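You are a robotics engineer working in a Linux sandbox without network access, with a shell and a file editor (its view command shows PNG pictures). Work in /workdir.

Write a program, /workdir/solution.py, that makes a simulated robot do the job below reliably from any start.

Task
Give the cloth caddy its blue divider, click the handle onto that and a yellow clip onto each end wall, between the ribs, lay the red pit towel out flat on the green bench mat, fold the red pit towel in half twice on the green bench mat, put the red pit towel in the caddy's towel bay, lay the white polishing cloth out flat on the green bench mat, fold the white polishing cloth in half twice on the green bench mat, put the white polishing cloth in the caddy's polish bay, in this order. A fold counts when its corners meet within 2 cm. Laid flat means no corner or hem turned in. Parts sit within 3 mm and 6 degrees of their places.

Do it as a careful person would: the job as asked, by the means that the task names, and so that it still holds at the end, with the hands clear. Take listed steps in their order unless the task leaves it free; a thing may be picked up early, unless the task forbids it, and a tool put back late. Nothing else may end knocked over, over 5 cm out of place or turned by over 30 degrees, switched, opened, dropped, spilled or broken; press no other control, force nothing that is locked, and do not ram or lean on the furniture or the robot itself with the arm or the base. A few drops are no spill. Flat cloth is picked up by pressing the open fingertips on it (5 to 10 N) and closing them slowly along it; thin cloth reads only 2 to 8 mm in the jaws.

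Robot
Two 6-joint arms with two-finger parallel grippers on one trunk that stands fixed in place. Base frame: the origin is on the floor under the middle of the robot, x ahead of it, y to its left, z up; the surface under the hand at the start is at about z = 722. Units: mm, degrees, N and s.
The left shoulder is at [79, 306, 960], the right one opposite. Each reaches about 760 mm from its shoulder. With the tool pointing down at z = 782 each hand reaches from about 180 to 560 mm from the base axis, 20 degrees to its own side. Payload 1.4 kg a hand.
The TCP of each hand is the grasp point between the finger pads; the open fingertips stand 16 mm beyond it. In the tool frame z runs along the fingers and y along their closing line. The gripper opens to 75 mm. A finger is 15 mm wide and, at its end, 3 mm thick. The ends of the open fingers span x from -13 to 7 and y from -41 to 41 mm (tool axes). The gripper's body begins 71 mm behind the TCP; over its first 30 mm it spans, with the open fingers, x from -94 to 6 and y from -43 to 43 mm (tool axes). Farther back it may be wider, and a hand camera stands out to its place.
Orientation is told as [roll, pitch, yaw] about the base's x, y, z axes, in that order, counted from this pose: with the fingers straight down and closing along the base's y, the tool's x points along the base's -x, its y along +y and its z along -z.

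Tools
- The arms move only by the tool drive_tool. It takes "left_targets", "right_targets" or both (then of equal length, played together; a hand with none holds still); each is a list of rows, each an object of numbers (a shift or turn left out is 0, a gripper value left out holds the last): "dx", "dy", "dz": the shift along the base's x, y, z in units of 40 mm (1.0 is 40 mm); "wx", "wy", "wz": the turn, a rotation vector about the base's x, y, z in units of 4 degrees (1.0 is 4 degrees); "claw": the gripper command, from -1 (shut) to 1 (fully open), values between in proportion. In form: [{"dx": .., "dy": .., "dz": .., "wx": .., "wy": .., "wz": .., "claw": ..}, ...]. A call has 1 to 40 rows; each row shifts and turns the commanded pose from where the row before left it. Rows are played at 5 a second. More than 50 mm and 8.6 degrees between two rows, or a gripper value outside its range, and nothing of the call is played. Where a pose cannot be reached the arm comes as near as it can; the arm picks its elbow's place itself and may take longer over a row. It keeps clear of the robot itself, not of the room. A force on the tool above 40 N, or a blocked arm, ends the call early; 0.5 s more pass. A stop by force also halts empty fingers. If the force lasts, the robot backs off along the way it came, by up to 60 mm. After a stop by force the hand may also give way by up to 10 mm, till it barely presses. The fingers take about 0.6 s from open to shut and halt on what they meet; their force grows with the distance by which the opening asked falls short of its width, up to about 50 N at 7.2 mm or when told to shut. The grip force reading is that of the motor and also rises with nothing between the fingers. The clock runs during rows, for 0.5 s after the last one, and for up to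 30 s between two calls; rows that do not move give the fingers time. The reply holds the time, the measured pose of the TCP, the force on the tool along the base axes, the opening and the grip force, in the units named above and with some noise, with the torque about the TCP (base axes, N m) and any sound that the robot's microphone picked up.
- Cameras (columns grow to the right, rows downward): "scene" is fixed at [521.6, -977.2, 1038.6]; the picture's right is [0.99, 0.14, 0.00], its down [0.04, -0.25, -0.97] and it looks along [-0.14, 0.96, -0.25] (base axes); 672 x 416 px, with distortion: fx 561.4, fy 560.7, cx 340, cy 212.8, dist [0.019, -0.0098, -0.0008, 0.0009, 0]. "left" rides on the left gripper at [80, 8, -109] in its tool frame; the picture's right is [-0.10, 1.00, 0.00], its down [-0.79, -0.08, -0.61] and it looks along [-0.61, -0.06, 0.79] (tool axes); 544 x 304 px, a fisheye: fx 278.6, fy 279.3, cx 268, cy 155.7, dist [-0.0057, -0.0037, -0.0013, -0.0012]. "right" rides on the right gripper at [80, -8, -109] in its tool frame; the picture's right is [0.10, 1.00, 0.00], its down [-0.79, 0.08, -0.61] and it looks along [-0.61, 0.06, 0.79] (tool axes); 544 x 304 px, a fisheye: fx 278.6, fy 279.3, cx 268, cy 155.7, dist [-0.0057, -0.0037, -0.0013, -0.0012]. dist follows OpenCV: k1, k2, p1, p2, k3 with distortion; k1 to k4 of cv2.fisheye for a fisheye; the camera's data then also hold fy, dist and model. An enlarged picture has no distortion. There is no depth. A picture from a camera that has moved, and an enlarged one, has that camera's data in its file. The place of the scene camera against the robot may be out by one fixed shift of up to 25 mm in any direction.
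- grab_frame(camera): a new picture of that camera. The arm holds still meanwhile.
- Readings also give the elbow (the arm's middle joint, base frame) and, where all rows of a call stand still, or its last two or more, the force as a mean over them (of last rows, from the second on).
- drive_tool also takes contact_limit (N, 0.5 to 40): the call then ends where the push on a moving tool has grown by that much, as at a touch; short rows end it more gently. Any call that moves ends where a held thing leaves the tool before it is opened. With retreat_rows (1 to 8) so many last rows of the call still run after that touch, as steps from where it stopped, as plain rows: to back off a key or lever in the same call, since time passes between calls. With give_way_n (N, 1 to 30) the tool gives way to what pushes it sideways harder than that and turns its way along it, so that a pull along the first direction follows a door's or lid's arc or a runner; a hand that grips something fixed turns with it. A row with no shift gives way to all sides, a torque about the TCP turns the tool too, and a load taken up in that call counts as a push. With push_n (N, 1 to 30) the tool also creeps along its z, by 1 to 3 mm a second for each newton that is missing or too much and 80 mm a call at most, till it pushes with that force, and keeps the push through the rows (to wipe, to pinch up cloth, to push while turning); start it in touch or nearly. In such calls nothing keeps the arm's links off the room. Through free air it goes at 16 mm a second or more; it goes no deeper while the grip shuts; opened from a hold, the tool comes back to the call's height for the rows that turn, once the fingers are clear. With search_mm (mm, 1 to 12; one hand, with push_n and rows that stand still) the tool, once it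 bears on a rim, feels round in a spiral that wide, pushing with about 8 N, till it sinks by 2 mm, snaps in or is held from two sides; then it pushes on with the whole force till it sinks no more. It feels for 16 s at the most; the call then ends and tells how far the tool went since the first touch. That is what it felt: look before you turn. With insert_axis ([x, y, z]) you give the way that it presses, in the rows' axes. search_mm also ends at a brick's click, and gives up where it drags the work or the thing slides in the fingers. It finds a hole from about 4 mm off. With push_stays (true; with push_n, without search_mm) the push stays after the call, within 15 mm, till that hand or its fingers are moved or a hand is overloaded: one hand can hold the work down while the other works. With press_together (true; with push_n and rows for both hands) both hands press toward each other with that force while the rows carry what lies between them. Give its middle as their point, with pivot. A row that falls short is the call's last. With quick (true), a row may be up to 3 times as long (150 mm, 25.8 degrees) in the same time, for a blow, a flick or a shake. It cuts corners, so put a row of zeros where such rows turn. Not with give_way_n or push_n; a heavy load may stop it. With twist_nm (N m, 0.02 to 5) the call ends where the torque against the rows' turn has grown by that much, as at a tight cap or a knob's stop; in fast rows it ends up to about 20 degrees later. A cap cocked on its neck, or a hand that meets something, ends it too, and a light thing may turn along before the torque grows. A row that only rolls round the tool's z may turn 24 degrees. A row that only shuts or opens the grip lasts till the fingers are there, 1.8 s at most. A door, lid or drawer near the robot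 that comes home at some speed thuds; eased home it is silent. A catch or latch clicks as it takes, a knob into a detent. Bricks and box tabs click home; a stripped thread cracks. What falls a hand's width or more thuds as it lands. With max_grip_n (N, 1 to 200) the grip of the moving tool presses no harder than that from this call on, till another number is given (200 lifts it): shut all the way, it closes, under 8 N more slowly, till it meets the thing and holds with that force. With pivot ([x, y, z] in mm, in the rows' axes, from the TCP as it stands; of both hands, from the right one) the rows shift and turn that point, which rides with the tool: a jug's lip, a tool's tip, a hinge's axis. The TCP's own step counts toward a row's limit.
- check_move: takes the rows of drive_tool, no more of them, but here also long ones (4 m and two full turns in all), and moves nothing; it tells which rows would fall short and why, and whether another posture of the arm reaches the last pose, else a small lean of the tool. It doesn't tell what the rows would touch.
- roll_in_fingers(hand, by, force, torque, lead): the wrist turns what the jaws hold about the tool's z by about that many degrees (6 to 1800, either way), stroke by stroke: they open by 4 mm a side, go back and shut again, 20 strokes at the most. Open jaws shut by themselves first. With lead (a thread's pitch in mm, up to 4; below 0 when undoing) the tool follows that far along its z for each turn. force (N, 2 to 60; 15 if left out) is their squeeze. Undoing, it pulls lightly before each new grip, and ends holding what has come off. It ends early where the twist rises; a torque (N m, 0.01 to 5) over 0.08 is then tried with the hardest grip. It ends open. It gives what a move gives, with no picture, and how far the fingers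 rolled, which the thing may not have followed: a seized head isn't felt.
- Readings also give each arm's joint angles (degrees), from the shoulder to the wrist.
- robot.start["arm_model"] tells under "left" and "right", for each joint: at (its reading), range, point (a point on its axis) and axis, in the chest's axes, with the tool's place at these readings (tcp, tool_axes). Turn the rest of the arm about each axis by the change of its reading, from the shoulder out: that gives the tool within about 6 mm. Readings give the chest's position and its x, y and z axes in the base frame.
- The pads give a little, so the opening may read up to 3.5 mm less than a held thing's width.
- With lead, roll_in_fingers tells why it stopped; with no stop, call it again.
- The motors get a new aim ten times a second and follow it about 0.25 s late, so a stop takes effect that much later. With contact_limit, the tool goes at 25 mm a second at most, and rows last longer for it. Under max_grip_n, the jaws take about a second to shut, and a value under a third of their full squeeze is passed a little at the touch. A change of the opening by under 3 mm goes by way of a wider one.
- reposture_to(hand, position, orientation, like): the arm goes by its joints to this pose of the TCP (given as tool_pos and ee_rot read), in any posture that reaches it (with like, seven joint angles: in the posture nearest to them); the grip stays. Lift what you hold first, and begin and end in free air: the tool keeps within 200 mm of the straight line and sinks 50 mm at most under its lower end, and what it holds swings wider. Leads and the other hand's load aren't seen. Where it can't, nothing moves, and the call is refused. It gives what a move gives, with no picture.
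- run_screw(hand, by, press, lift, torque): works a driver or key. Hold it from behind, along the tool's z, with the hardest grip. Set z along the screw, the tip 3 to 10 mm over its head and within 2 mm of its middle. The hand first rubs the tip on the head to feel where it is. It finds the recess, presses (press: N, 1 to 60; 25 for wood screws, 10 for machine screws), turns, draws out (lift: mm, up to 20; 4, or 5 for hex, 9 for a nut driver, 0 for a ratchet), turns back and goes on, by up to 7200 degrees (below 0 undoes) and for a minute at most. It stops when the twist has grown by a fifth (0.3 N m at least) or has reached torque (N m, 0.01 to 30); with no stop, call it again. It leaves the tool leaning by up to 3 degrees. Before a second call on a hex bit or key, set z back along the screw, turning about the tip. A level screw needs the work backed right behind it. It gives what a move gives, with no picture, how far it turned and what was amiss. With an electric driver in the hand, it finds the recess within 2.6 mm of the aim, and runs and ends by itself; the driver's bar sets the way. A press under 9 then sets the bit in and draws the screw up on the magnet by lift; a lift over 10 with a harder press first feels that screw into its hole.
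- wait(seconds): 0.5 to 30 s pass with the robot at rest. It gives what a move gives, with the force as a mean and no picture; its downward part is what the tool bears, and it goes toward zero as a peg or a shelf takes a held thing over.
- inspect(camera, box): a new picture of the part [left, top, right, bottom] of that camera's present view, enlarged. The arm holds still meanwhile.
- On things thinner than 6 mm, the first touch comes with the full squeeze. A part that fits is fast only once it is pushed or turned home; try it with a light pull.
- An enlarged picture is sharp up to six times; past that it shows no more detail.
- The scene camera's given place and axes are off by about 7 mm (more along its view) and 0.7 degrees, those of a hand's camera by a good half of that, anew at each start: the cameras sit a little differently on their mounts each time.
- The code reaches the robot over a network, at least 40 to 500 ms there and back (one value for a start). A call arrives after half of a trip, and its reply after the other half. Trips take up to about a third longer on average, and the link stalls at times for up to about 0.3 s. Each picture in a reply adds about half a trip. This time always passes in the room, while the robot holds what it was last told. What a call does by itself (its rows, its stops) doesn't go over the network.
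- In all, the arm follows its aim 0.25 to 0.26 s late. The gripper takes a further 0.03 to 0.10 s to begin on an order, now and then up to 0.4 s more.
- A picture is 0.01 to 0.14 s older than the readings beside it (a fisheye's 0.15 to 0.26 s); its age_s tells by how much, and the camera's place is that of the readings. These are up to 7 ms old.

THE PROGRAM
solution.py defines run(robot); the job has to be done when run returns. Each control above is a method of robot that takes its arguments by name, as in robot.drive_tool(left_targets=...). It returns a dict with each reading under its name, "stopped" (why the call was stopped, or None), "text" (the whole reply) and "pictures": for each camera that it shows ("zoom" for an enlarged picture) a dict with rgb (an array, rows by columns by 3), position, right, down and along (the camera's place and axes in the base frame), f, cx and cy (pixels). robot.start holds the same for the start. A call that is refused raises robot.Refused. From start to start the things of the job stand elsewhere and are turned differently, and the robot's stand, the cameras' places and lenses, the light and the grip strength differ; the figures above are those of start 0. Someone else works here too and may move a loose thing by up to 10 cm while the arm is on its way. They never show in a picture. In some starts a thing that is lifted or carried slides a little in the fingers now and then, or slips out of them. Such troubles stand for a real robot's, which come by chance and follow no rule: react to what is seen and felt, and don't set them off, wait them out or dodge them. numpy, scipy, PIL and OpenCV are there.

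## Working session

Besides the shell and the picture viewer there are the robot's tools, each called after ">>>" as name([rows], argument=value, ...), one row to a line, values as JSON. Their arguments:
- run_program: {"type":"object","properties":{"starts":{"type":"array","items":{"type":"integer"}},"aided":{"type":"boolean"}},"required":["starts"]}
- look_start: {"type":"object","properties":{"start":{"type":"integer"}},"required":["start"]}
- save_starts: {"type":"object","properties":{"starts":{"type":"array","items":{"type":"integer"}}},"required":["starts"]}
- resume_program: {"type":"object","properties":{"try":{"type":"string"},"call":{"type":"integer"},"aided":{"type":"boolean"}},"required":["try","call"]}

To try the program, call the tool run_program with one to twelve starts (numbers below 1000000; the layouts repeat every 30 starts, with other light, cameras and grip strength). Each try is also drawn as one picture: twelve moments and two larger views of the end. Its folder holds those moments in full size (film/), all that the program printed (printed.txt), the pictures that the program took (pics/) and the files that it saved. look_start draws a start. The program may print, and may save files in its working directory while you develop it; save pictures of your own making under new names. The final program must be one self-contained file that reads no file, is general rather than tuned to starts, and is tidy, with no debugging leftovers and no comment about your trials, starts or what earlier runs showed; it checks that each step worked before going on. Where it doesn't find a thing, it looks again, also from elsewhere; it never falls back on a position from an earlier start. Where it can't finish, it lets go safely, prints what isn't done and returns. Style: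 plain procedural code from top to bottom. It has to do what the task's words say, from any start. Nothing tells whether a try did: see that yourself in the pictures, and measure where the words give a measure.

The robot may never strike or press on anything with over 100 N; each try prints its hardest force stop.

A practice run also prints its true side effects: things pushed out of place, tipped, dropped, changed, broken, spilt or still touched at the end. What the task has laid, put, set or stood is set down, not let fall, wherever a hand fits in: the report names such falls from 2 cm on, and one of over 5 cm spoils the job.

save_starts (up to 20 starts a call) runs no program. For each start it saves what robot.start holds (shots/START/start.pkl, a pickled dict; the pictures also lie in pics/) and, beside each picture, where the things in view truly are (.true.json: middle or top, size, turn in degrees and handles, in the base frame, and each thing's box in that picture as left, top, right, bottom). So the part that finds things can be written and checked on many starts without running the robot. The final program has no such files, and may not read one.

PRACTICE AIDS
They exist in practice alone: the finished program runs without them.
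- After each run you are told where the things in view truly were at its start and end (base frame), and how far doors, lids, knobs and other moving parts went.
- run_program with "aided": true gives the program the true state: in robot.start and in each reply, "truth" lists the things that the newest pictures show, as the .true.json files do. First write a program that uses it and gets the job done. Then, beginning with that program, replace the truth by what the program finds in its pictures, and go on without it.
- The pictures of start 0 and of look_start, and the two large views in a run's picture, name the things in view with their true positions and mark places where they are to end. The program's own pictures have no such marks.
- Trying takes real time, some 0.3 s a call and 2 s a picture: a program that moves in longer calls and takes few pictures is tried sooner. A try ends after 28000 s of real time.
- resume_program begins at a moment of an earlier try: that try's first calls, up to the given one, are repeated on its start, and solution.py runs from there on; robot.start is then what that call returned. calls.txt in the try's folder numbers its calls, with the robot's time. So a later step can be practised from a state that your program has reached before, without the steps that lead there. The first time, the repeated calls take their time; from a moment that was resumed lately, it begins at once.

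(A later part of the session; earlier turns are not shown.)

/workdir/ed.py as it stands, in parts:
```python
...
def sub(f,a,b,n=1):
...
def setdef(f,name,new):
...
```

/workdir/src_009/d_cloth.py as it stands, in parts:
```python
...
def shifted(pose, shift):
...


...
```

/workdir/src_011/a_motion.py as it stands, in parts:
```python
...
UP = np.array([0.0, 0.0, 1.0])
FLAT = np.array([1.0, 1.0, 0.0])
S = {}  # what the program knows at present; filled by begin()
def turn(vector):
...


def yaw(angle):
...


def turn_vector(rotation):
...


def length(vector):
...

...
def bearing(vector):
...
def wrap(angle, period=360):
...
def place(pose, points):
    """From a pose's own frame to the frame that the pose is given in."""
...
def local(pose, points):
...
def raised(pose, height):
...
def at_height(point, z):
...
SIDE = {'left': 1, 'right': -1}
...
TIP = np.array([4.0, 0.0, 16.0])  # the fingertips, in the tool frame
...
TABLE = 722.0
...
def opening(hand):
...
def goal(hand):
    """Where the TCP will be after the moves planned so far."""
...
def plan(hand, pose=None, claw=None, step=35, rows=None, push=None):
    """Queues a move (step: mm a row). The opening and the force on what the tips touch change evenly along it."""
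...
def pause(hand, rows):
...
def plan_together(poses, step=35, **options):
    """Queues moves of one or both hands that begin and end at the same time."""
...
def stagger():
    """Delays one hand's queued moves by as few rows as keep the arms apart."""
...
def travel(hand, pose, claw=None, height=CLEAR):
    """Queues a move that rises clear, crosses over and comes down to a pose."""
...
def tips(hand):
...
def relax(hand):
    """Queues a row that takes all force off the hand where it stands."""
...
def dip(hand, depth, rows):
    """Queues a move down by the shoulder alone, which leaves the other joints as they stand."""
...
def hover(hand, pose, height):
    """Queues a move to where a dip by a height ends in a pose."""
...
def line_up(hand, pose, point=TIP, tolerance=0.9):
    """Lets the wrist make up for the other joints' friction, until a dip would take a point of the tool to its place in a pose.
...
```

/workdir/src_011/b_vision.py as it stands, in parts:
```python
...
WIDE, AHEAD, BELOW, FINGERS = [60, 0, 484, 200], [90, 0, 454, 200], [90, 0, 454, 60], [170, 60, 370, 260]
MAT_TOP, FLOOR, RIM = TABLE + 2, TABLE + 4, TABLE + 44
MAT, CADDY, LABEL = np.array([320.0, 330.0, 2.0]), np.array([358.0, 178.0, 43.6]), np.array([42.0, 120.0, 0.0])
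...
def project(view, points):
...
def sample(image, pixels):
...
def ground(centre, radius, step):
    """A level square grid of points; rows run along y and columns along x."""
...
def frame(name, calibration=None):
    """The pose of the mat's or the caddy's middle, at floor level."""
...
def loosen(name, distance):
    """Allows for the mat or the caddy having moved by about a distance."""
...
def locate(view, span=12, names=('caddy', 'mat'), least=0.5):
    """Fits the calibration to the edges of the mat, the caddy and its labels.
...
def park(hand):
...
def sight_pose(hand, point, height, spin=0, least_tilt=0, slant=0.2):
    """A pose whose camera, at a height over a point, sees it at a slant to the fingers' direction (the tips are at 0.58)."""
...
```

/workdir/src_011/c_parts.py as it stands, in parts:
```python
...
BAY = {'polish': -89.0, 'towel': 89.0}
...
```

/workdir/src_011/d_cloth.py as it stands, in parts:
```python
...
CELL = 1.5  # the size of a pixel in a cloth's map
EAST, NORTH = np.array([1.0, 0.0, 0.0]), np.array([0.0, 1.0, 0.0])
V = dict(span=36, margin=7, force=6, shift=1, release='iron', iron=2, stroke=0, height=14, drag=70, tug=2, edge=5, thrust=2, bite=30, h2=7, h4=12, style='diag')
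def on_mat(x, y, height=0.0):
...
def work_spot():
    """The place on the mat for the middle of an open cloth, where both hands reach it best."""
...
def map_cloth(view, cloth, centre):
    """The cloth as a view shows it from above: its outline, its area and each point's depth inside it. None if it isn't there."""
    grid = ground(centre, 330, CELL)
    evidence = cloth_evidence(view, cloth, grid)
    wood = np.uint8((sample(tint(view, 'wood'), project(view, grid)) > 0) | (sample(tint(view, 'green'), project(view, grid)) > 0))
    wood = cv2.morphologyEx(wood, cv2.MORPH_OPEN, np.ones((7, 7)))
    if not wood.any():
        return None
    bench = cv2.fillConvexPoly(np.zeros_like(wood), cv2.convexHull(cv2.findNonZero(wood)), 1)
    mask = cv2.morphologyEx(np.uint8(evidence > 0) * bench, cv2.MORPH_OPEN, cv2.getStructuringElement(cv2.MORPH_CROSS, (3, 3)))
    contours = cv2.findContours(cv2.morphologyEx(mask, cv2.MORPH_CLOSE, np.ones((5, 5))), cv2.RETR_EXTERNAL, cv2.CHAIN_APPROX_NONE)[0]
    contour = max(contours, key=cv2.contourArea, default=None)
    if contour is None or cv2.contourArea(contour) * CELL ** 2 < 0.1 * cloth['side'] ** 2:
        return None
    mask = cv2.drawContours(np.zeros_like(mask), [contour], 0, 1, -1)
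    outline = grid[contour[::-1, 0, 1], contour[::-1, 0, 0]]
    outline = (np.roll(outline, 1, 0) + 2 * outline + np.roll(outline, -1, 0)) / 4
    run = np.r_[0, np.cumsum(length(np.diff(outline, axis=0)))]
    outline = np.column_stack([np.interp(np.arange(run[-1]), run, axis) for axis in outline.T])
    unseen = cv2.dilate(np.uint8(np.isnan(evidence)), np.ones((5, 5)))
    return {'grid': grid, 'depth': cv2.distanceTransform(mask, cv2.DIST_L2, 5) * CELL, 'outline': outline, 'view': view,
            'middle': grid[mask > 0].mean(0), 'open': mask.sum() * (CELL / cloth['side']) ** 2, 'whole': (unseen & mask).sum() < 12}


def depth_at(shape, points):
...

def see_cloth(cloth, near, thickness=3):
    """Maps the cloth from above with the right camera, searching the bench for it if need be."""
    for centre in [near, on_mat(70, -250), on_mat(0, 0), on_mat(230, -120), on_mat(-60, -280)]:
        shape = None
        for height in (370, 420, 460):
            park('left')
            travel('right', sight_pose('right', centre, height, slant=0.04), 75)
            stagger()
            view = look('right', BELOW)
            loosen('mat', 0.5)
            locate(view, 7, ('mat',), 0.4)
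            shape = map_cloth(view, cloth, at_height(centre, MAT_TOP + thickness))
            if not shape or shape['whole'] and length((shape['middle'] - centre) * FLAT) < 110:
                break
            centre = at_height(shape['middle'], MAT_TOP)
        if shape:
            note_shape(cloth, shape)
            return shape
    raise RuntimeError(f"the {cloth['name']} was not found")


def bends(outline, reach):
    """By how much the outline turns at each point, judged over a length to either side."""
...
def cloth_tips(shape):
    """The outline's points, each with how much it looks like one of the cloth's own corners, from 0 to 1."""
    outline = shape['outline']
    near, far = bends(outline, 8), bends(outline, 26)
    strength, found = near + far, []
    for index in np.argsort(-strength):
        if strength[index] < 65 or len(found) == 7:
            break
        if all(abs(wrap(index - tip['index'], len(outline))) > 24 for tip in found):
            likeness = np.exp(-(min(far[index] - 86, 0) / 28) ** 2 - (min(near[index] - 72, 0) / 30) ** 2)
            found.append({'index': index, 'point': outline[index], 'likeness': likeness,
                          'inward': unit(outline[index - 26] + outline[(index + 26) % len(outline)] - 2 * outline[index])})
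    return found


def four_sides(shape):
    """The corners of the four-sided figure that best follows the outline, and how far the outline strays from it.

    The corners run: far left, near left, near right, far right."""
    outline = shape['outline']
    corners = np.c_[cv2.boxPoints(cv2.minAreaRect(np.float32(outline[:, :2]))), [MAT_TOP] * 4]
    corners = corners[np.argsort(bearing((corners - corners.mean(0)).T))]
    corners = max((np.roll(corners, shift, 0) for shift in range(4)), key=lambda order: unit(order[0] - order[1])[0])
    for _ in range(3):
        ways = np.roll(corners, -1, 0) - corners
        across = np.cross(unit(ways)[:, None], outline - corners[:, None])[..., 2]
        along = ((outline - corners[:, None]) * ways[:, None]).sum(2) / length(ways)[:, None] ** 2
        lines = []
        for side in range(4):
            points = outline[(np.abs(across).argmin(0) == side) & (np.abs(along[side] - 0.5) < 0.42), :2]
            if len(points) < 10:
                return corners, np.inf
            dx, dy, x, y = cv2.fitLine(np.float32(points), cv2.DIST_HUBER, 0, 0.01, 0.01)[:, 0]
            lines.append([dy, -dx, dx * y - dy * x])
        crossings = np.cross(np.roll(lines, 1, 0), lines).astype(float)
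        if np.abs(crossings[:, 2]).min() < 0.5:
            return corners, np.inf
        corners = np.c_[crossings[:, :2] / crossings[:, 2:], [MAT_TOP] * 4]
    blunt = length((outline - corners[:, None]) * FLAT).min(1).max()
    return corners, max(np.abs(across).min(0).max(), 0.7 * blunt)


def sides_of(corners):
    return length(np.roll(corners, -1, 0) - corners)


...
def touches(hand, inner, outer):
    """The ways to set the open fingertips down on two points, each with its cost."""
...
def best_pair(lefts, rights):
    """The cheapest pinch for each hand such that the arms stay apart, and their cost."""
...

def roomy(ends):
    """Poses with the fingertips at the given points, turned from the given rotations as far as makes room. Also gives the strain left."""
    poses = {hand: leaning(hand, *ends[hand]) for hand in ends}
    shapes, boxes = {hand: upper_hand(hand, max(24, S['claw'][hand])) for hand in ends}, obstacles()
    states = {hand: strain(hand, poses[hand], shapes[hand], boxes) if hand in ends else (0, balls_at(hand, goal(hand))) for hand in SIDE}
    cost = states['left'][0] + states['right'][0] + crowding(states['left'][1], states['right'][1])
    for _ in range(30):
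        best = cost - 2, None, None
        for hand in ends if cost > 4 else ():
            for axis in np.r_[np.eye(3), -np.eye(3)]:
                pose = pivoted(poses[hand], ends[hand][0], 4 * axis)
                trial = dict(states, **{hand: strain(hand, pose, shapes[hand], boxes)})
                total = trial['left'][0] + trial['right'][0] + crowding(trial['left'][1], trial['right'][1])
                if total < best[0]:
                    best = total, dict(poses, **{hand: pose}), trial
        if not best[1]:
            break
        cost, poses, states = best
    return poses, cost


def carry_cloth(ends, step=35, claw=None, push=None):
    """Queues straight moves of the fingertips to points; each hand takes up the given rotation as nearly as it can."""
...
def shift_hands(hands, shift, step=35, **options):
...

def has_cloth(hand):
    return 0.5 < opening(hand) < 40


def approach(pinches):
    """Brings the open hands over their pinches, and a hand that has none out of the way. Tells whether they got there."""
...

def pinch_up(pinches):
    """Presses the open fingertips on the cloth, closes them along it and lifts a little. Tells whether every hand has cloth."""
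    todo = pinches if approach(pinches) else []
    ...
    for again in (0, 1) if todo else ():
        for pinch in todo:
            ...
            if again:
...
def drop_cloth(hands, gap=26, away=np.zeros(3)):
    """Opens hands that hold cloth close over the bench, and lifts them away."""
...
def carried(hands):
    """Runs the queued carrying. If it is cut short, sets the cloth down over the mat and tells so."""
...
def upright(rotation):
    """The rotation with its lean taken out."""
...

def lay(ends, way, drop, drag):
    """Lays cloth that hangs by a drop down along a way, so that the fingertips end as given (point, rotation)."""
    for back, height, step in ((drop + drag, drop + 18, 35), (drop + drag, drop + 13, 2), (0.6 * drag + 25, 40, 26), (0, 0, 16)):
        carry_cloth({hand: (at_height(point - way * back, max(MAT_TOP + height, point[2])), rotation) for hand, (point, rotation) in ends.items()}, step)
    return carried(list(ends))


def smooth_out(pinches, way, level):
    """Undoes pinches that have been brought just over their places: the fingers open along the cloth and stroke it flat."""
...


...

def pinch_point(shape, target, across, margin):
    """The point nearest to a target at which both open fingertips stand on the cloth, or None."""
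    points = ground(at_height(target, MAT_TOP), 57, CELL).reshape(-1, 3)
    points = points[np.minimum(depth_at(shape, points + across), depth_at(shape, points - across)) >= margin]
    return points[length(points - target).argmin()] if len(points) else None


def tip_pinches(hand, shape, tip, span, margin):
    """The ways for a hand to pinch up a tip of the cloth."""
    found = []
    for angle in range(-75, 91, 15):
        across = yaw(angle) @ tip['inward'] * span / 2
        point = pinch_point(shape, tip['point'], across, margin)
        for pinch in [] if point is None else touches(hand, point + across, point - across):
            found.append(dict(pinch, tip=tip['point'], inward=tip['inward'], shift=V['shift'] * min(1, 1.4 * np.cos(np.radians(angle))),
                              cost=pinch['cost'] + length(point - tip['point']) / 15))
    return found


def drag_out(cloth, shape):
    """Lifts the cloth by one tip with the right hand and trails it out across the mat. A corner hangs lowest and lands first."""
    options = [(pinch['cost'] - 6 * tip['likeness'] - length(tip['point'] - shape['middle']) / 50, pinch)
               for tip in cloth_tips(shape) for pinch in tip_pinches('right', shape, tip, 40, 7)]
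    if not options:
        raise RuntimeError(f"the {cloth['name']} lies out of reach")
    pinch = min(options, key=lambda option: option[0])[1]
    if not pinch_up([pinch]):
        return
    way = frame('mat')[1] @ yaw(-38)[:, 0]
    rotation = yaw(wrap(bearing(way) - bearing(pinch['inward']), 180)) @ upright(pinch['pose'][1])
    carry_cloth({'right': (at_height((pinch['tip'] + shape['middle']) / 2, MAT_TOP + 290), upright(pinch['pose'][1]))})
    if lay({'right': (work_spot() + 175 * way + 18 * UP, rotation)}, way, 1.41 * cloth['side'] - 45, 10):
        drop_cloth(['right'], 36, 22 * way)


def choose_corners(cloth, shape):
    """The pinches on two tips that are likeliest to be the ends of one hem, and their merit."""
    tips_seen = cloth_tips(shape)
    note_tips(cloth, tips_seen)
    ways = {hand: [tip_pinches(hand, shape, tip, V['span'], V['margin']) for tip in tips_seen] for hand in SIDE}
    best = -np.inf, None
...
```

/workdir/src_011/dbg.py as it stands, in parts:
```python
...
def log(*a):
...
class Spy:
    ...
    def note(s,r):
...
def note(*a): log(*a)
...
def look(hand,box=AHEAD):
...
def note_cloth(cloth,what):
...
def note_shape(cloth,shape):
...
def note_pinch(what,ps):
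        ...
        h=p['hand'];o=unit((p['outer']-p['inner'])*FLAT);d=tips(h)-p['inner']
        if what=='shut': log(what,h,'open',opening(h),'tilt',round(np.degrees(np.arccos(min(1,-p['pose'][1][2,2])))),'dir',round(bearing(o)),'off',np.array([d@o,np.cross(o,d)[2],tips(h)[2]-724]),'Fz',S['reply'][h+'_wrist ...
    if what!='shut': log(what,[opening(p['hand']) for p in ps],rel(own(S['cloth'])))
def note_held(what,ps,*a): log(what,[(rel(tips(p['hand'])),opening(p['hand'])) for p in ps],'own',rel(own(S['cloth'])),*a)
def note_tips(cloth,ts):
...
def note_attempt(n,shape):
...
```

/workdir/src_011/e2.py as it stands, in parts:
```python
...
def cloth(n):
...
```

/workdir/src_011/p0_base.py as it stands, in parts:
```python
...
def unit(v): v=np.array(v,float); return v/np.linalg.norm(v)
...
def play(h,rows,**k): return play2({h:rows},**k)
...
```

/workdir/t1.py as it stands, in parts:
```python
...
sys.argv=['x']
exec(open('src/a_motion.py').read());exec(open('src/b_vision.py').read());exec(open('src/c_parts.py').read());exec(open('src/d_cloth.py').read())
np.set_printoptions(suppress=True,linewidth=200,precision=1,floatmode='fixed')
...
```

```bash
cd /workdir && cat > p4.py <<'E'
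from ed import *
F='d_cloth.py'
s=open('src/'+F).read()
import re
s=re.sub(r"V = dict\(.*\n","""V = dict(span=36, margin=7, force=6, release='iron', back=0, stroke=10, shut=0)
TOWEL = {'name': 'red pit towel', 'colour': 'red', 'side': 260.0, 'layer': 6.0, 'bay': 'towel'}
POLISHER = {'name': 'white polishing cloth', 'colour': 'white', 'side': 258.0, 'layer': 2.0, 'bay': 'polish'}
""",s)
s=s[:s.index('def pinch_point(')]
open('src/'+F,'w').write(s)
sub(F,"""    return {'grid': grid, 'depth': cv2.distanceTransform(mask, cv2.DIST_L2, 5) * CELL, 'outline': outline, 'view': view,
""","""    light = cv2.GaussianBlur(np.log(np.nan_to_num(sample(view['rgb'].sum(2), project(view, grid))) + 10), (0, 0), 0.7)
    return {'grid': grid, 'depth': cv2.distanceTransform(mask, cv2.DIST_L2, 5) * CELL, 'outline': outline, 'view': view,
            'creases': cv2.morphologyEx(light, cv2.MORPH_BLACKHAT, np.ones((7, 7))),
""")
setdef(F,'see_cloth','''
def see_cloth(cloth, near, layers=1):
    """Maps the cloth from above with the right camera, searching the bench for it if need be."""
    for centre in [near, on_mat(70, -250), on_mat(0, 0), on_mat(230, -120), on_mat(-60, -280)]:
        shape = None
        for height in (435 - 45 * layers, 420, 460):
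            park('left')
            travel('right', sight_pose('right', centre, height, slant=0.13), 75)
            stagger()
            view = look('right', BELOW)
            loosen('mat', 0.5)
            locate(view, 7, ('mat',), 0.4)
            shape = map_cloth(view, cloth, at_height(centre, MAT_TOP + 1 + layers * cloth['layer'] / 2))
            if not shape or shape['whole'] and length((shape['middle'] - centre) * FLAT) < 110:
                break
            centre = at_height(shape['middle'], MAT_TOP)
        if shape:
            note_shape(cloth, shape)
            return shape
    raise RuntimeError(f"the {cloth['name']} was not found")
''')
sub(F,"""            likeness = np.exp(-(min(far[index] - 86, 0) / 28) ** 2 - (min(near[index] - 72, 0) / 30) ** 2)
            found.append({'index': index, 'point': outline[index], 'likeness': likeness,
""","""            creases = shape['creases'][(length(shape['grid'] - outline[index]) < 50) & (shape['depth'] > 5)]
            roughness = np.sqrt(creases @ creases / (len(creases) + 1))
            odds = np.exp(0.063 * min(near[index], 85) - 0.02 * abs(far[index] - 90) - 5) / (roughness + 0.01) ** 0.65
            found.append({'index': index, 'point': outline[index], 'likeness': odds / (1 + odds),
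""")
sub(F,"def four_sides(shape):","def four_sides(shape, ahead=EAST):")
sub(F,"unit(order[0] - order[1])[0])","unit(order[0] - order[1]) @ ahead)")
sub(F,"The corners run: far left,","Facing ahead, the corners run: far left,")
sub(F,"""def sides_of(corners):""","""def outermost(shape, corners):
    \"\"\"The points of the outline that reach farthest toward the corners of a four-sided figure.\"\"\"
    outward = unit(corners - np.roll(corners, 1, 0)) + unit(corners - np.roll(corners, -1, 0))
    return shape['outline'][(shape['outline'] @ outward.T).argmax(0)]


def sides_of(corners):""")
sub(F,"def roomy(ends):","def roomy(ends, gap=24):")
sub(F,"max(24, S['claw'][hand])","max(gap, S['claw'][hand])")
setdef(F,'has_cloth','''
def has_cloth(hand):
    return S['claw'][hand] + 0.5 < opening(hand) < 30
''')
setdef(F,'pinch_up','''
def press_on(pinches, exact):
    """Queues setting the fingertips down on the cloth, from just over their places."""
    for pinch in pinches:
        hand, pose = pinch['hand'], pinch['pose']
        if exact:
            hover(hand, pose, 8)
            line_up(hand, pose, tolerance=1.1)
        else:
            plan(hand, shifted(pose, 0.6 * (place(pose, TIP) - tips(hand)).clip(-6, 6) * FLAT), rows=2)
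    for pinch in pinches:
        hand, level = pinch['hand'], place(pinch['pose'], TIP)[2]
        if exact:
            dip(hand, tips(hand)[2] - level, 2)
        plan(hand, raised(goal(hand), 0.6 * (MAT_TOP - level)), rows=2, push=-pinch.get('force', V['force']) * UP)


def pinch_up(pinches, exact=False):
    """Presses the open fingertips on the cloth, closes them along it and lifts a little. Tells whether every hand has cloth."""
    todo = pinches if approach(pinches) else []
    for again in (False, True) if todo else ():
        if again:
            todo = [dict(pinch, force=9, pose=shifted(pinch['pose'], 5 * pinch['inward'])) for pinch in todo]
            for pinch in todo:
                plan(pinch['hand'], claw=min(75, pinch['gap'] + 10), rows=2)
                plan(pinch['hand'], raised(pinch['pose'], 18), rows=2)
            play()
        press_on(todo, exact)
        for pinch in todo:
            hand = pinch['hand']
            plan(hand, shifted(goal(hand), pinch['shift'] * (pinch['inner'] - pinch['outer']) * FLAT / 2), V['shut'], rows=int(3 + todo[0]['gap'] / 8))
            pause(hand, 2)
        if not play():
            plan_together({pinch['hand']: goal(pinch['hand']) for pinch in todo}, push=-5 * UP)
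            pause(todo[0]['hand'], 3)
            play()
        note_pinch('shut', todo)
        for pinch in todo:
            relax(pinch['hand'])
            plan(pinch['hand'], raised(goal(pinch['hand']), 16), rows=2)
        play()
        note_pinch('lifted', todo)
        todo = [pinch for pinch in todo if not has_cloth(pinch['hand'])]
        if not todo:
            return True
    drop_cloth([pinch['hand'] for pinch in pinches])
    return False
''')
setdef(F,'lay','''
def lay(ends, way, drop, drag):
    """Lays cloth that hangs by a drop down along a way, so that the fingertips end as given (point, rotation)."""
    for back, height, step in ((drop + drag, drop + 30, 35), (drop + drag, drop + 16, 5), (drop + drag - 60, drop - 22, 22), (30, 42, 26), (0, 0, 16)):
        carry_cloth({hand: (at_height(point - way * back, max(MAT_TOP + height, point[2])), rotation) for hand, (point, rotation) in ends.items()}, step)
    return carried(list(ends))
''')
setdef(F,'smooth_out','''
def smooth_out(pinches, way, level, stroke):
    """Undoes pinches that have been brought just over their places: the fingers open along the cloth and stroke it flat."""
    hands, gap = [pinch['hand'] for pinch in pinches], min(75, max(pinch['gap'] for pinch in pinches) + 6)
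    note_held('placed', pinches)
    if V['release'] == 'plain':
        carry_cloth({hand: (at_height(place(goal(hand), TIP) - V['back'] * way, level + 4), goal(hand)[1]) for hand in hands}, 7)
        shift_hands(hands, 8 * way, 4, claw=gap)
        return drop_cloth(hands, gap)
    carry_cloth({hand: (at_height(place(goal(hand), TIP) - V['back'] * way, level), goal(hand)[1]) for hand in hands}, 7, push=-2 * UP)
    outward = {pinch['hand']: goal(pinch['hand'])[1][:, 1] * pinch['side'] * FLAT for pinch in pinches}
    carry_cloth({hand: (place(goal(hand), TIP) + (out - 2 * min(0, out @ way) * way) * gap / 2, goal(hand)[1]) for hand, out in outward.items()}, 4, claw=gap)
    shift_hands(hands, (stroke + V['back']) * way, 8)
    shift_hands(hands, 5 * UP, push=np.zeros(3))
    drop_cloth(hands, gap)
''')
open('src/'+F,'a').write('''def pinch_point(shape, target, across, margin):
    """The point nearest to a target at which both open fingertips stand on the cloth, or None."""
    points = ground(at_height(target, MAT_TOP), 57, CELL).reshape(-1, 3)
    points = points[np.minimum(depth_at(shape, points + across), depth_at(shape, points - across)) >= margin]
    return points[length(points - target).argmin()] if len(points) else None


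def tip_pinches(hand, shape, tip):
    """The ways for a hand to pinch up a tip of the cloth."""
    found = []
    for angle in range(-75, 91, 15):
        across = yaw(angle) @ tip['inward'] * V['span'] / 2
        point = pinch_point(shape, tip['point'], across, V['margin'])
        for pinch in [] if point is None else touches(hand, point + across, point - across):
            found.append(dict(pinch, tip=tip['point'], inward=tip['inward'], shift=min(1, 1.4 * np.cos(np.radians(angle))),
                              cost=pinch['cost'] + length(point - tip['point']) / 15))
    return found


def cheapest(cloth, pinches):
    if not pinches:
        raise RuntimeError(f"the {cloth['name']} lies out of reach")
    return min(pinches, key=lambda pinch: pinch['cost'])


def pull_in(cloth, shape):
    """Draws the cloth's nearest corner onto the mat, where the left hand reaches it."""
    pinch = cheapest(cloth, [dict(pinch, cost=pinch['cost'] - 5 * tip['likeness'] - pinch['shift'] + length(tip['point'] - on_mat(0, 400)) / 25)
                             for tip in cloth_tips(shape) for pinch in tip_pinches('right', shape, tip)])
    target = on_mat(np.clip(local(frame('mat'), pinch['inner'])[0] / 2 - 65, -80, 50), 20, 14)
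    way = unit((target - pinch['inner']) * FLAT)
    rotation = yaw(np.clip(wrap(bearing(way) - bearing(-pinch['inward'])), -60, 60)) @ upright(pinch['pose'][1])
    if pinch_up([pinch]):
        shift_hands(['right'], 25 * UP + 25 * way)
        carry_cloth({'right': (target - 30 * way + 15 * UP, rotation)}, 30)
        carry_cloth({'right': (target, rotation)}, 16)
        if carried(['right']):
            smooth_out([pinch], way, MAT_TOP + 3, 5)


def drag_out(cloth, shape):
    """Lifts the cloth by one tip with the right hand and trails it out across the mat. A corner hangs lowest and lands first."""
    pinch = cheapest(cloth, [dict(pinch, cost=pinch['cost'] - 4 * tip['likeness'] - pinch['shift'] - length(tip['point'] - shape['middle']) / 25)
                             for tip in cloth_tips(shape) for pinch in tip_pinches('right', shape, tip)])
    if not pinch_up([pinch]):
        return
    way = frame('mat')[1] @ yaw(-38)[:, 0]
    rotation = yaw(wrap(bearing(way) - bearing(pinch['inward']), 180)) @ upright(pinch['pose'][1])
    carry_cloth({'right': (at_height((pinch['tip'] + shape['middle']) / 2, MAT_TOP + 290), upright(pinch['pose'][1]))})
    if lay({'right': (work_spot() + 175 * way + 18 * UP, rotation)}, way, 1.41 * cloth['side'] - 50, 10):
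        drop_cloth(['right'], 36, 22 * way)


def hem_merit(cloth, shape, tips_seen, first, second):
    """How likely two tips are to be the ends of one hem, and how clean and long that is."""
    count, apart = len(shape['outline']), length(first['point'] - second['point'])
    arc, share = wrap(second['index'] - first['index'], count), apart / cloth['side']
    between = sum(tip['likeness'] for tip in tips_seen if 0 < wrap(tip['index'] - first['index'], count) / arc < 1)
    corners = first['likeness'] * second['likeness'] + 0.25 * max(first['likeness'], second['likeness'])
    return corners * np.interp(share, [0.3, 0.9, 0.99, 1.05, 1.2, 1.5], [0.25, 0.75, 1, 1, 0.1, 0.05]) / (between + min(abs(arc) / apart, 2))


def choose_corners(cloth, shape):
    """The pinches on the two tips that are likeliest to be the ends of one hem, or None."""
    tips_seen = cloth_tips(shape)
    note_tips(cloth, tips_seen)
    pairs = [(hem_merit(cloth, shape, tips_seen, left, right), left, right) for left in tips_seen for right in tips_seen
             if length(left['point'] - right['point']) > 95 and abs(wrap(bearing(left['point'] - right['point']) - 110)) < 100]
    best, ways = (0.02, None), {}
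    for merit, left, right in sorted(pairs, key=lambda pair: -pair[0]):
        if merit <= best[0]:
            break
        line, options = unit(left['point'] - right['point']), []
        for hand, tip in zip(SIDE, (left, right)):
            if (hand, tip['index']) not in ways:
                ways[hand, tip['index']] = tip_pinches(hand, shape, tip)
            options.append([])
            for pinch in ways[hand, tip['index']]:
                spin = wrap(bearing(-pinch['pose'][1][:, 0]) + 90 - bearing(line) - outward(hand, work_spot() + 115 * SIDE[hand] * NORTH))
                options[-1].append(dict(pinch, cost=pinch['cost'] + 4 * (pinch['pose'][1][:, 1] @ line) ** 2 + max(0, abs(spin) - 102) / 15))
        cost, pinches = best_pair(*options)
        merit *= np.exp(-max(0, cost - 4) / 14) if pinches else 0
        if merit > best[0]:
            best = merit, pinches
            note('pair', merit, cost, left['id'], right['id'])
    return best[1]


def stretch(middle, rotations, width, widest):
    """Draws the hands apart until the cloth between them is taut. Gives their distance then."""
    across = frame('mat')[1][:, 1]
    for _ in range(9):
        width = min(width + 26, widest)
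        carry_cloth({hand: (middle + SIDE[hand] * across * width / 2, rotations[hand]) for hand in SIDE}, 9)
        play()
        apart = length(tips('left') - tips('right'))
        if apart < width - 11 or width == widest:
            break
    return apart


def spread(cloth, shape, pinches):
    """Lifts the cloth by two tips, stretches it between the hands and lays it on the mat, the same side up. Gives the way it was laid."""
    left, right = (pinch['tip'] for pinch in pinches)
    ahead, across = frame('mat')[1][:, 0], frame('mat')[1][:, 1]
    swing = yaw(bearing(across) - bearing(left - right))
    away = swing @ (pinches[0]['inward'] + pinches[1]['inward']) @ ahead < -0.2
    way = ahead if away else -ahead
    if not pinch_up(pinches):
        return way
    rotations = {pinch['hand']: swing @ pinch['pose'][1] for pinch in pinches}
    width, slack = length(tips('left') - tips('right')), cloth['side'] - length(left - right)
    if shape['open'] > 0.7 and slack < 12:
        width += min(slack, 4)
    else:
        width, middle = max(120, width - 8), work_spot() - 30 * way + 280 * UP
        shift_hands(SIDE, np.clip(shape['middle'] - (left + right) / 2, -50, 50) * FLAT + 130 * UP)
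        carry_cloth({hand: (middle + SIDE[hand] * across * width / 2, rotations[hand]) for hand in SIDE})
        width = stretch(middle, rotations, width, cloth['side'] + 30) - 2
    inset = np.mean([abs(swing @ (pinch['inner'] - pinch['tip']) @ ahead) for pinch in pinches])
    note('spread', width, inset, 'away', away, round(bearing(left - right)))
    if width < cloth['side'] + 6:
        middle = on_mat(np.clip((455 if away else 378) - frame('mat')[0][0], -28, 28), 5, 14)
        ends = {hand: (middle + way * (cloth['side'] / 2 - inset - 10) + SIDE[hand] * across * width / 2, rotations[hand]) for hand in SIDE}
        if lay(ends, way, cloth['side'] - inset, 65):
            smooth_out(pinches, way, MAT_TOP + 3, V['stroke'])
    else:
        ends = {hand: (work_spot() + yaw(15) @ (SIDE[hand] * across * width / 2 - 60 * ahead) + 22 * UP, yaw(15) @ rotations[hand]) for hand in SIDE}
        if lay(ends, -yaw(15) @ ahead, 0.8 * cloth['side'], 30):
            drop_cloth(list(SIDE), 36, -12 * ahead)
    return way


def slide(cloth, shape, way):
    """Draws the open cloth along the mat with the shut fingertips on its leading corners, which pulls ridges and tucks out."""
    corners, _ = four_sides(shape)
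    leading = outermost(shape, corners)[[0, 3] if way[0] > 0 else [1, 2]]
    points = [pinch_point(shape, corner, np.zeros(3), 20) for corner in leading]
    if any(point is None for point in points):
        return
    _, pair = best_pair(*([touch for angle in range(0, 180, 30) for touch in touches(hand, point - 2 * yaw(angle)[0], point + 2 * yaw(angle)[0])]
                          for hand, point in zip(SIDE, points)))
    if not pair or not approach(pair):
        return
    middle = on_mat(np.clip((470 if way[0] > 0 else 380) - frame('mat')[0][0], -22, 22), 5)
    middle += way * max(0, 35 - (middle - corners.mean(0)) @ way)
    swing = yaw(bearing(frame('mat')[1][:, 1]) - bearing(leading[0] - leading[1]))
    shift_hands(SIDE, -10 * UP, 5, push=-3 * UP)
    carry_cloth({hand: (middle + way * cloth['side'] / 2 + swing @ ((point - leading.mean(0)) * FLAT * 1.03), goal(hand)[1])
                 for hand, point in zip(SIDE, points)}, 10)
    shift_hands(SIDE, 8 * UP, push=np.zeros(3))
    shift_hands(SIDE, 40 * UP, 25)
    play()


def unevenness(cloth, shape):
    """How far the outline is from that of the flat cloth: up to 1 with no corner or hem turned in."""
    corners, stray = four_sides(shape)
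    points = outermost(shape, corners)
    sharpness = [max([bend for bend, point in zip(bends(shape['outline'], 12), shape['outline']) if length(point - corner) < 6]) for corner in points]
    note('uneven', sides_of(points), length(points[:2] - points[2:]), np.array(sharpness))
    return max((1 - shape['open']) / 0.05, stray / 11, (cloth['side'] - sides_of(points).min()) / 13, (90 - min(sharpness)) / 28)


def on_the_mat(shape):
    return (np.abs(local(frame('mat'), shape['outline'])[:, :2]) < MAT[:2] / 2 + 5).all()


def lay_flat(cloth, near):
    """Works on the cloth until it lies open and flat on the mat. Gives its map."""
    way, slides, stalled, before = -frame('mat')[1][:, 0], 0, 0, 0
    for attempt in range(V['tries']):
        shape = see_cloth(cloth, near)
        uneven, near = unevenness(cloth, shape) if shape['open'] > 0.84 else np.inf, work_spot()
        if uneven < 1 and on_the_mat(shape):
            return shape
        note_attempt(attempt, shape)
        if slides < (uneven < 4) + (uneven < 2) + (uneven < 1):
            way, slides = -way, slides + 1
            note('slide', way)
            slide(cloth, shape, way)
            continue
        stalled = stalled + 1 if shape['open'] < min(before + 0.06, 0.62) else 0
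        slides, before = 0, shape['open']
        pinches = stalled < 2 and choose_corners(cloth, shape)
        if pinches:
            way = spread(cloth, shape, pinches)
        elif length(shape['middle'] - work_spot()) > 210:
            pull_in(cloth, shape)
            near, before = (2 * near + shape['middle']) / 3, 0
        else:
            drag_out(cloth, shape)
            before = 0
    raise RuntimeError(f"the {cloth['name']} would not lie flat")


# ---------------------------------------------------------------- folding and stowing

def top_pinches(hand, point, jaws, span, slack, inward):
    """The ways to pinch up a ridge at a point, with the jaws closing about along a line. A leaning hand reaches in farther."""
    found = []
    for off in range(-slack, slack + 1, 10):
        half = yaw(off) @ jaws * span / 2
        for touch in touches(hand, point - half, point + half):
            shift = 8 * touch['pose'][1][:, 2] * FLAT
            found.append(dict(touch, pose=shifted(touch['pose'], shift), balls=touch['balls'] + shift + 1.2 * half,
                              cost=touch['cost'] + (off / 12) ** 2, inward=inward, shift=0))
    return found


def fold(cloth, shape, layers, ahead, middle, way):
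    """Pinches up both ends of the middle line, lifts it till the halves hang together, and lays them down about a middle point.

    Ahead: the direction across the fold now. Way: the direction in which the fold is to lead on the way down."""
    corners, _ = four_sides(shape, ahead)
    corners = outermost(shape, corners) if layers == 1 else corners
    ends = np.array([corners[0] + corners[1], corners[2] + corners[3]]) / 2
    line = unit(ends[0] - ends[1])
    ahead, thickness = np.cross(line, UP), layers * cloth['layer']
    swing = yaw(wrap(bearing(way) - bearing(ahead), 180))
    options = []
    for hand, end in zip(SIDE, ends):
        end = end - 0.4 * thickness * way @ swing  # the half that ends up below takes the longer way round
        inward, edge = -SIDE[hand] * line, shape['outline'][np.abs((shape['outline'] - end) @ ahead) < 18]
        edge = edge[(edge - shape['middle']) @ inward < 0]
        point = at_height(end + inward * (np.median((edge - end) @ inward) + 8 + 3 * layers), MAT_TOP + thickness)
        options.append(top_pinches(hand, point, ahead, 34 + (layers - 1) * V['span2'], 20, inward))
    _, pinches = best_pair(*options)
    if not pinches or not pinch_up(pinches, True):
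        return
    half, drop = length(tips('left') - tips('right')) / 2 + 1, cloth['side'] / 2 - pinches[0]['gap'] / 2
    lead = middle + way * (drop - cloth['side'] / 4) + (8 + 2 * thickness) * UP
    shift_hands(SIDE, (drop - 10) * UP, 22)
    if lay({pinch['hand']: (lead + SIDE[pinch['hand']] * half * swing @ line, swing @ pinch['pose'][1]) for pinch in pinches}, way, drop + 5, 60):
        note_held('placed', pinches)
        drop_cloth(list(SIDE), 22 + 2 * thickness, 15 * way)


def fold_over(cloth, shape, way):
    """Pinches up the middle of a strip's end and carries it over to the other end."""
    corners, _ = four_sides(shape, way)
    start, target = (corners[1] + corners[2]) / 2, (corners[0] + corners[3]) / 2
    way = unit(target - start)
    start, target = start + 12 * np.cross(way, UP), target + 12 * np.cross(way, UP)
    pinch = dict(cheapest(cloth, touches('right', start + 30 * way + 7 * UP, start - 7 * way)), inward=way, shift=1)
    if not pinch_up([pinch]):
        return
    start, end = tips('right') - 14 * UP, target - 30 * way + 38 * UP
    for angle in np.radians([30, 60, 90, 120, 150, 180]):
        share = (1 - np.cos(angle)) / 2
        carry_cloth({'right': (start + share * (end - start) + 0.37 * length(end - start) * np.sin(angle) * UP,
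                               turn(np.cross(UP, way) * 50 * share) @ upright(pinch['pose'][1]))}, 20)
    if carried(['right']):
        note_held('placed', [pinch])
        drop_cloth(['right'], away=22 * way)


def stow_holds(cloth, corners, loose):
    """The ways to hold the folded cloth: each is a list of pinches."""
    middle, index, top = corners.mean(0), np.argmax(corners @ loose), 4 * cloth['layer'] * UP
    span = V['span4']
    if V['stow'] == 'two':
        for left, right in ((index, index - 1), (index - 1, index), (index, index - 3), (index - 3, index)):
            line, out = unit(corners[left] - corners[right]), unit(corners[left] + corners[right] - 2 * middle)
            _, pinches = best_pair(*(top_pinches(hand, corners[at] - 14 * SIDE[hand] * line - (span / 2 + 14) * out + top, out, span, 0, -out)
                                     for hand, at in zip(SIDE, (left, right))))
            if pinches:
                yield pinches
        return
    corner = corners[index - 2 * (V['stow'] == 'closed')]
    out = unit(corner - middle)
    point = middle + 5 * out if V['stow'] == 'centre' else corner - (span / 2 + 22) * out
    for hand in SIDE:
        for side in (1, -1):
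            found = [pinch for pinch in top_pinches(hand, point + top, out, span, 0, -out) if pinch['side'] == side]
            if found:
                yield [cheapest(cloth, found)]


def stow(cloth, shape, loose):
    """Pinches up the folded cloth where its own corners lie, and lays it into its bay."""
    corners, _ = four_sides(shape)
    middle, bay, options = corners.mean(0), place(frame('caddy'), [BAY[cloth['bay']], 0, FLOOR + 14 + 3 * cloth['layer']]), []
    for pinches in stow_holds(cloth, corners, loose):
        way = unit(pinches[0]['outer'] - pinches[0]['inner'])
        for quarter in (0, 90, -90, 180):
            swing = yaw(quarter + wrap(bearing(frame('caddy')[1][:, 0]) - bearing(corners[0] - corners[1]), 90))
            ends = {pinch['hand']: (bay + swing @ ((place(pinch['pose'], TIP) - middle) * FLAT), swing @ pinch['pose'][1]) for pinch in pinches}
            poses, cost = roomy(ends, pinches[0]['gap'])
            cost += sum(length(turn_vector(ends[hand][1].T @ poses[hand][1]) * [2, 0.5, 2]) for hand in ends) / 3
            options.append((cost + abs(quarter) / 20 + 2 * sum(pinch['cost'] for pinch in pinches), pinches, ends, way, swing @ way))
    cost, pinches, ends, way, onward = min(options, key=lambda option: option[0])
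    drop, half = ((pinches[0]['inner'] - corners) @ way).max(), pinches[0]['gap'] / 2 + 4
    note('stow', cost, list(ends), onward, drop)
    if not pinch_up([dict(pinch, force=V['force4']) for pinch in pinches]):
        return
    hands, top = list(ends), TABLE + drop + 110
    shift_hands(hands, 0.8 * drop * UP - 0.3 * drop * way, 20)
    shift_hands(hands, (top - place(goal(hands[0]), TIP)[2]) * UP)
    carry_cloth({hand: (at_height(point - onward * (half + drop - 35), top), rotation) for hand, (point, rotation) in ends.items()}, 28)
    if not carried(hands):
        return
    note_cloth(cloth, 'over bay')
    for back, height, step in ((drop - 35, drop + 35, 20), (drop - 2, drop + 10, 14), (drop - 40, drop - 22, 14), (0, 0, 14)):
        carry_cloth({hand: (at_height(point - onward * (half + back), max(FLOOR + height, point[2])), rotation) for hand, (point, rotation) in ends.items()}, step)
    play()
    smooth_out(pinches, onward, FLOOR + 3 + 2 * cloth['layer'], 0)
''')
sub('dbg.py',"'Fz',S['reply'][h+'_wrist_force'][2])","'Fz',S['reply'][h+'_wrist_force'][2],S['reply'][h+'_grasp_force'])")
E
python3 p4.py; grep -n "Fix\|press_home\|fit \|above\|dipped" runs/011_start10/log.txt | tail -42 | cut -c1-130
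```

```text
126:118 dipped handle felt [-1.6  0.1 10.9] true [-3.3  4.8 11.0] 0.0 3
132:124 above handle felt [ 1.6  0.2 13.7] true [ 1.7  1.8 13.0] 0.0 2
133:125 dipped handle felt [0.7 0.9 9.7] true [ 0.7  2.8 10.0] 0.0 1
140:132 above handle felt [-0.7 -1.2 12.1] true [-1.3  1.8 12.0] 0.0 2
141:133 dipped handle felt [-0.5 -1.8  9.8] true [-1.3  1.8  9.0] 0.0 2
152:142 fit clip 0.86 err [-0.3  0.2  0.5] -0.37 tilt 0 0.0
154:142 fit clip 0.85 err [ 0.7 -0.1  0.0] 0.39 tilt 0 0.0
157:145 fit clip 0.85 err [-0.2 -0.3  0.5] 0.58 tilt 0 0.0
160:147 fit clip 0.69 err [-0.1  0.0  0.5] 0.22 tilt 0 0.01
165:152 fit clip 0.5 err [-3.7 -0.7  1.1] 0.19 tilt 1 1.32
177:161 above clip felt [ 2.3 -3.6 20.0] true [ 0.5  0.6 19.0] 0.0 1
178:162 dipped clip felt [-1.0 -0.3 14.8] true [-2.5  2.6 14.0] 0.0 1
180:166 fit clip 0.55 err [-1.6 -1.1 -0.2] -0.24 tilt 1 0.43
188:172 above clip felt [ 0.8 -2.2 18.3] true [ 0.5  0.6 18.0] 1.0 1
189:173 dipped clip felt [ 0.6 -0.6 14.5] true [ 0.5  2.6 14.0] 1.0 1
191:177 fit clip 0.6 err [-1.3 -0.8 -0.3] -0.58 tilt 0 0.37
198:182 above clip felt [ 0.3 -2.4 19.1] true [ 0.5 -0.4 18.0] 1.0 1
199:183 dipped clip felt [-1.9  0.0 14.0] true [-1.5  2.6 14.0] 1.0 1
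201:187 fit clip 0.6 err [-2.0 -0.2  0.1] -1.44 tilt 1 0.18
207:191 above clip felt [ 3.4 -1.5 19.9] true [ 3.5  2.6 18.0] 1.0 0
208:192 dipped clip felt [ 2.9  1.3 15.0] true [ 2.5  3.6 14.0] 1.0 0
210:196 fit clip 0.6 err [-1.7 -1.0  0.5] -1.38 tilt 1 0.11
218:202 above clip felt [ 2.5 -3.3 20.4] true [ 3.5  0.6 19.0] 2.0 1
219:203 dipped clip felt [ 2.0 -1.0 14.6] true [ 2.5  2.6 14.0] 2.0 1
221:207 fit clip 0.6 err [-1.9 -1.4  0.9] -1.49 tilt 1 0.47
233:216 above clip felt [-0.8  0.5 18.8] true [ 0.5  1.6 17.0] 2.0 1
234:217 dipped clip felt [-1.2  1.2 13.7] true [-0.5  2.6 12.0] 2.0 1
236:221 fit clip 0.65 err [-2.5  0.5  1.1] -2.35 tilt 1 0.18
243:226 above clip felt [ 4.9 -4.9 20.9] true [ 4.5 -1.4 18.0] 2.0 1
244:227 dipped clip felt [ 3.0 -4.4 15.5] true [ 2.5 -1.4 14.0] 2.0 0
246:231 fit clip 0.7 err [-2.0 -0.3  1.0] -2.72 tilt 1 0.59
256:238 above clip felt [-1.4 -3.6 17.2] true [-0.5 -1.4 15.0] 3.0 1
257:239 dipped clip felt [-1.8 -3.4 15.8] true [-1.5 -2.4 14.0] 3.0 1
259:243 fit clip 0.65 err [-1.3  1.3  1.6] -3.27 tilt 1 0.64
274:255 above clip felt [ 6.0 -0.8 19.9] true [ 6.5 -0.4 17.0] 2.0 3
275:256 dipped clip felt [ 4.8 -0.3 16.4] true [ 6.5  0.6 14.0] 2.0 2
277:260 fit clip 0.65 err [-1.9  1.2  1.8] -3.64 tilt 1 0.66
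287:267 above clip felt [ 1.9 -4.3 17.5] true [ 2.5 -3.4 15.0] 4.0 1
288:268 dipped clip felt [ 1.1 -3.6 15.6] true [ 1.5 -3.4 13.0] 4.0 1
290:272 fit clip 0.65 err [-1.5  2.4  1.9] -3.07 tilt 1 0.52
299:278 above clip felt [ 3.8 -0.2 20.7] true [ 4.5 -1.4 18.0] 3.0 4
300:279 dipped clip felt [ 3.1 -0.3 17.1] true [ 3.5 -1.4 14.0] 3.0 4
```

```bash
cd /workdir; grep -l "search_mm" src*/*.py runs/*/solution.py 2>/dev/null | head; ls runs | tr '\n' ' '; cat t35.py; for d in runs/00[6-9]_* runs/011_*; do grep -H "dipped\|released\|snap" $d/log.txt 2>/dev/null | sed -e 's/runs.//; s/.log.txt//; s/_start/_/' | awk '{ if ($0 ~ /dipped/) { sub(/.*true/,"",$0); printf "%s", $0 " |" } else if ($0 ~ /released/) print " => " $1, $3 }' | tr -s ' ' | cut -c1-260; done | head -50
```

```text
003_start0 004_start2 004_start20 004_start6 004_start9 005_start12 005_start2 005_start20 005_start30 005_start31 005_start37 005_start5 005_start54 005_start6 005_start9 006_start1 006_start12 006_start2 006_start20 006_start3 006_start30 006_start31 006_start37 006_start5 006_start54 006_start6 006_start9 007_start0 007_start1 007_start10 007_start13 007_start15 007_start17 007_start18 007_start24 007_start25 007_start29 007_start4 007_start7 008_start1 008_start10 008_start13 008_start17 008_start21 008_start29 008_start7 008_start8 009_start10 009_start17 009_start18 009_start2 009_start24 009_start25 009_start29 009_start3 009_start4 009_start5 009_start51 009_start6 010_start0 010_start1 010_start2 010_start3 010_start4 010_start5 011_start10 011_start17 011_start18 011_start2 011_start24 011_start25 011_start29 011_start3 011_start4 011_start5 011_start6 011_start7 exec(open('/workdir/lib.py').read())
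ims=[];names=[]
for D,cs in (('011_start10',(117,124,161,182,191)),('011_start17',(105,140,149,203))):
    L,V=load('runs/'+D)
    for v in V:
        if v['call'] in cs:
            w=full(v);T=L[v['call']-1][2]['truth'];c=[t for t in T if t['name']=='cloth caddy'][0];C=(np.array(c['centre'])*FLAT,yaw(c['yaw']+90))
            tip=place(v['tool'],TIP);ts=[t for t in T if t['name'] in('yellow label clip','carrying handle')]
            t=min(ts,key=lambda t:length(place(frame('caddy'),local(C,t['centre']))-tip));n='clip' if 'clip' in t['name'] else 'handle'
            P=compose(frame('caddy'),(local(C,t['centre']),yaw(t['yaw']-c['yaw']-90)))
            im=cv2.resize(cv2.imread(v['file']),None,fx=4,fy=4,interpolation=cv2.INTER_CUBIC);z=dict(w,f=w['f']*4,centre=w['centre']*4+1.5)
            dots(im,z,placed_edges(P,part_edges(n))[:,0],(255,0,0),1.2)
            for nn,cc,e in LANDMARKS: e=placed_edges(frame(nn),e);dots(im,z,e[:,0],(0,0,255),1.5)
            u=project(z,P[0]).astype(int);ims.append(im[u[1]-260:u[1]+240,u[0]-105:u[0]+105]);names.append(D[-2:]+':'+str(v['call']))
            print(names[-1],n,'in tool',local(v['tool'],P[0]),'cam',errors_of('left')[6:12],'view corr',local(v['tool'],true_pose('left',v['read'],errors_of('left'))[0]))
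mont(ims,'/workdir/v/a.png',9,1,names)
 => 008_1:62 divider
 => 008_1:97 handle
 => 008_1:132 clip
 => 008_1:202 clip
 => 008_10:61 divider
 => 008_10:94 handle
 => 008_21:72 divider
 => 008_21:103 handle
 => 008_21:139 clip
 => 008_21:186 clip
 [ 2.0 -2.0 40.0] 0.0 1 | => 009_10:62 divider
 [-0.8 3.7 9.0] 1.0 1 | => 009_10:91 handle
 [-0.9 2.6 12.0] 0.0 1 | => 009_10:118 clip
 [-1.0 2.0 39.0] -1.0 2 | [ 1.0 3.0 41.0] -1.0 1 | [-2.0 -1.0 41.0] 0.0 1 | => 009_17:126 divider
 [ 1.9 0.1 11.0] 0.0 2 | [ 3.9 -1.9 13.0] 0.0 2 | [ 2.9 0.1 11.0] 0.0 2 | [ 5.9 -0.9 11.0] 0.0 1 | [ 2.9 0.1 10.0] 0.0 1 | [ 0.9 -0.9 10.0] 0.0 2 | => 009_17:240 handle
 [ 1.4 -2.1 14.0] 0.0 1 | [ 1.4 -2.1 13.0] 1.0 1 | [-0.6 0.9 8.0] 0.0 0 | => 009_17:281 clip
 [-2.0 0.1 39.0] 0.0 1 | => 009_29:91 divider
 [ 3.4 2.8 10.0] 0.0 1 | [ 2.4 2.8 11.0] 0.0 2 | [ 3.4 3.8 11.0] 0.0 1 | [ 3.4 1.8 11.0] 0.0 2 | [ 2.4 3.8 11.0] 0.0 1 | [ 3.4 4.8 10.0] 0.0 1 | [ 6.4 3.8 11.0] 0.0 2 |
 [ 0.0 -1.0 37.0] 0.0 0 | => 009_51:59 divider
 [-0.6 0.1 38.0] -1.0 1 | => 011_10:79 divider
 [-3.3 4.8 11.0] 0.0 3 | [ 0.7 2.8 10.0] 0.0 1 | [-1.3 1.8 9.0] 0.0 2 | => 011_10:137 handle
 [-2.5 2.6 14.0] 0.0 1 | [ 0.5 2.6 14.0] 1.0 1 | [-1.5 2.6 14.0] 1.0 1 | [ 2.5 3.6 14.0] 1.0 0 | [ 2.5 2.6 14.0] 2.0 1 | [-0.5 2.6 12.0] 2.0 1 | [ 2.5 -1.4 14.0] 2.0 0 | [-1.5 -2.4 14.0] 3.0 1 | [ 6.5 0.6 14.0] 2.0 2 | [ 1.5 -3.4 13.0] 4.0 1 | [ 3.5 -1.4 14.0]
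 [-0.5 -0.7 37.0] 0.0 0 | => 011_17:78 divider
 [ 1.9 -1.5 11.0] -1.0 2 | [ 1.9 -2.5 11.0] 0.0 2 | => 011_17:120 handle
 [ 3.0 -2.1 14.0] -2.0 1 | [-1.0 -1.1 8.0] 0.0 1 | => 011_17:153 clip
 [ 1.2 -0.3 16.0] 0.0 6 | => 011_17:210 clip
```

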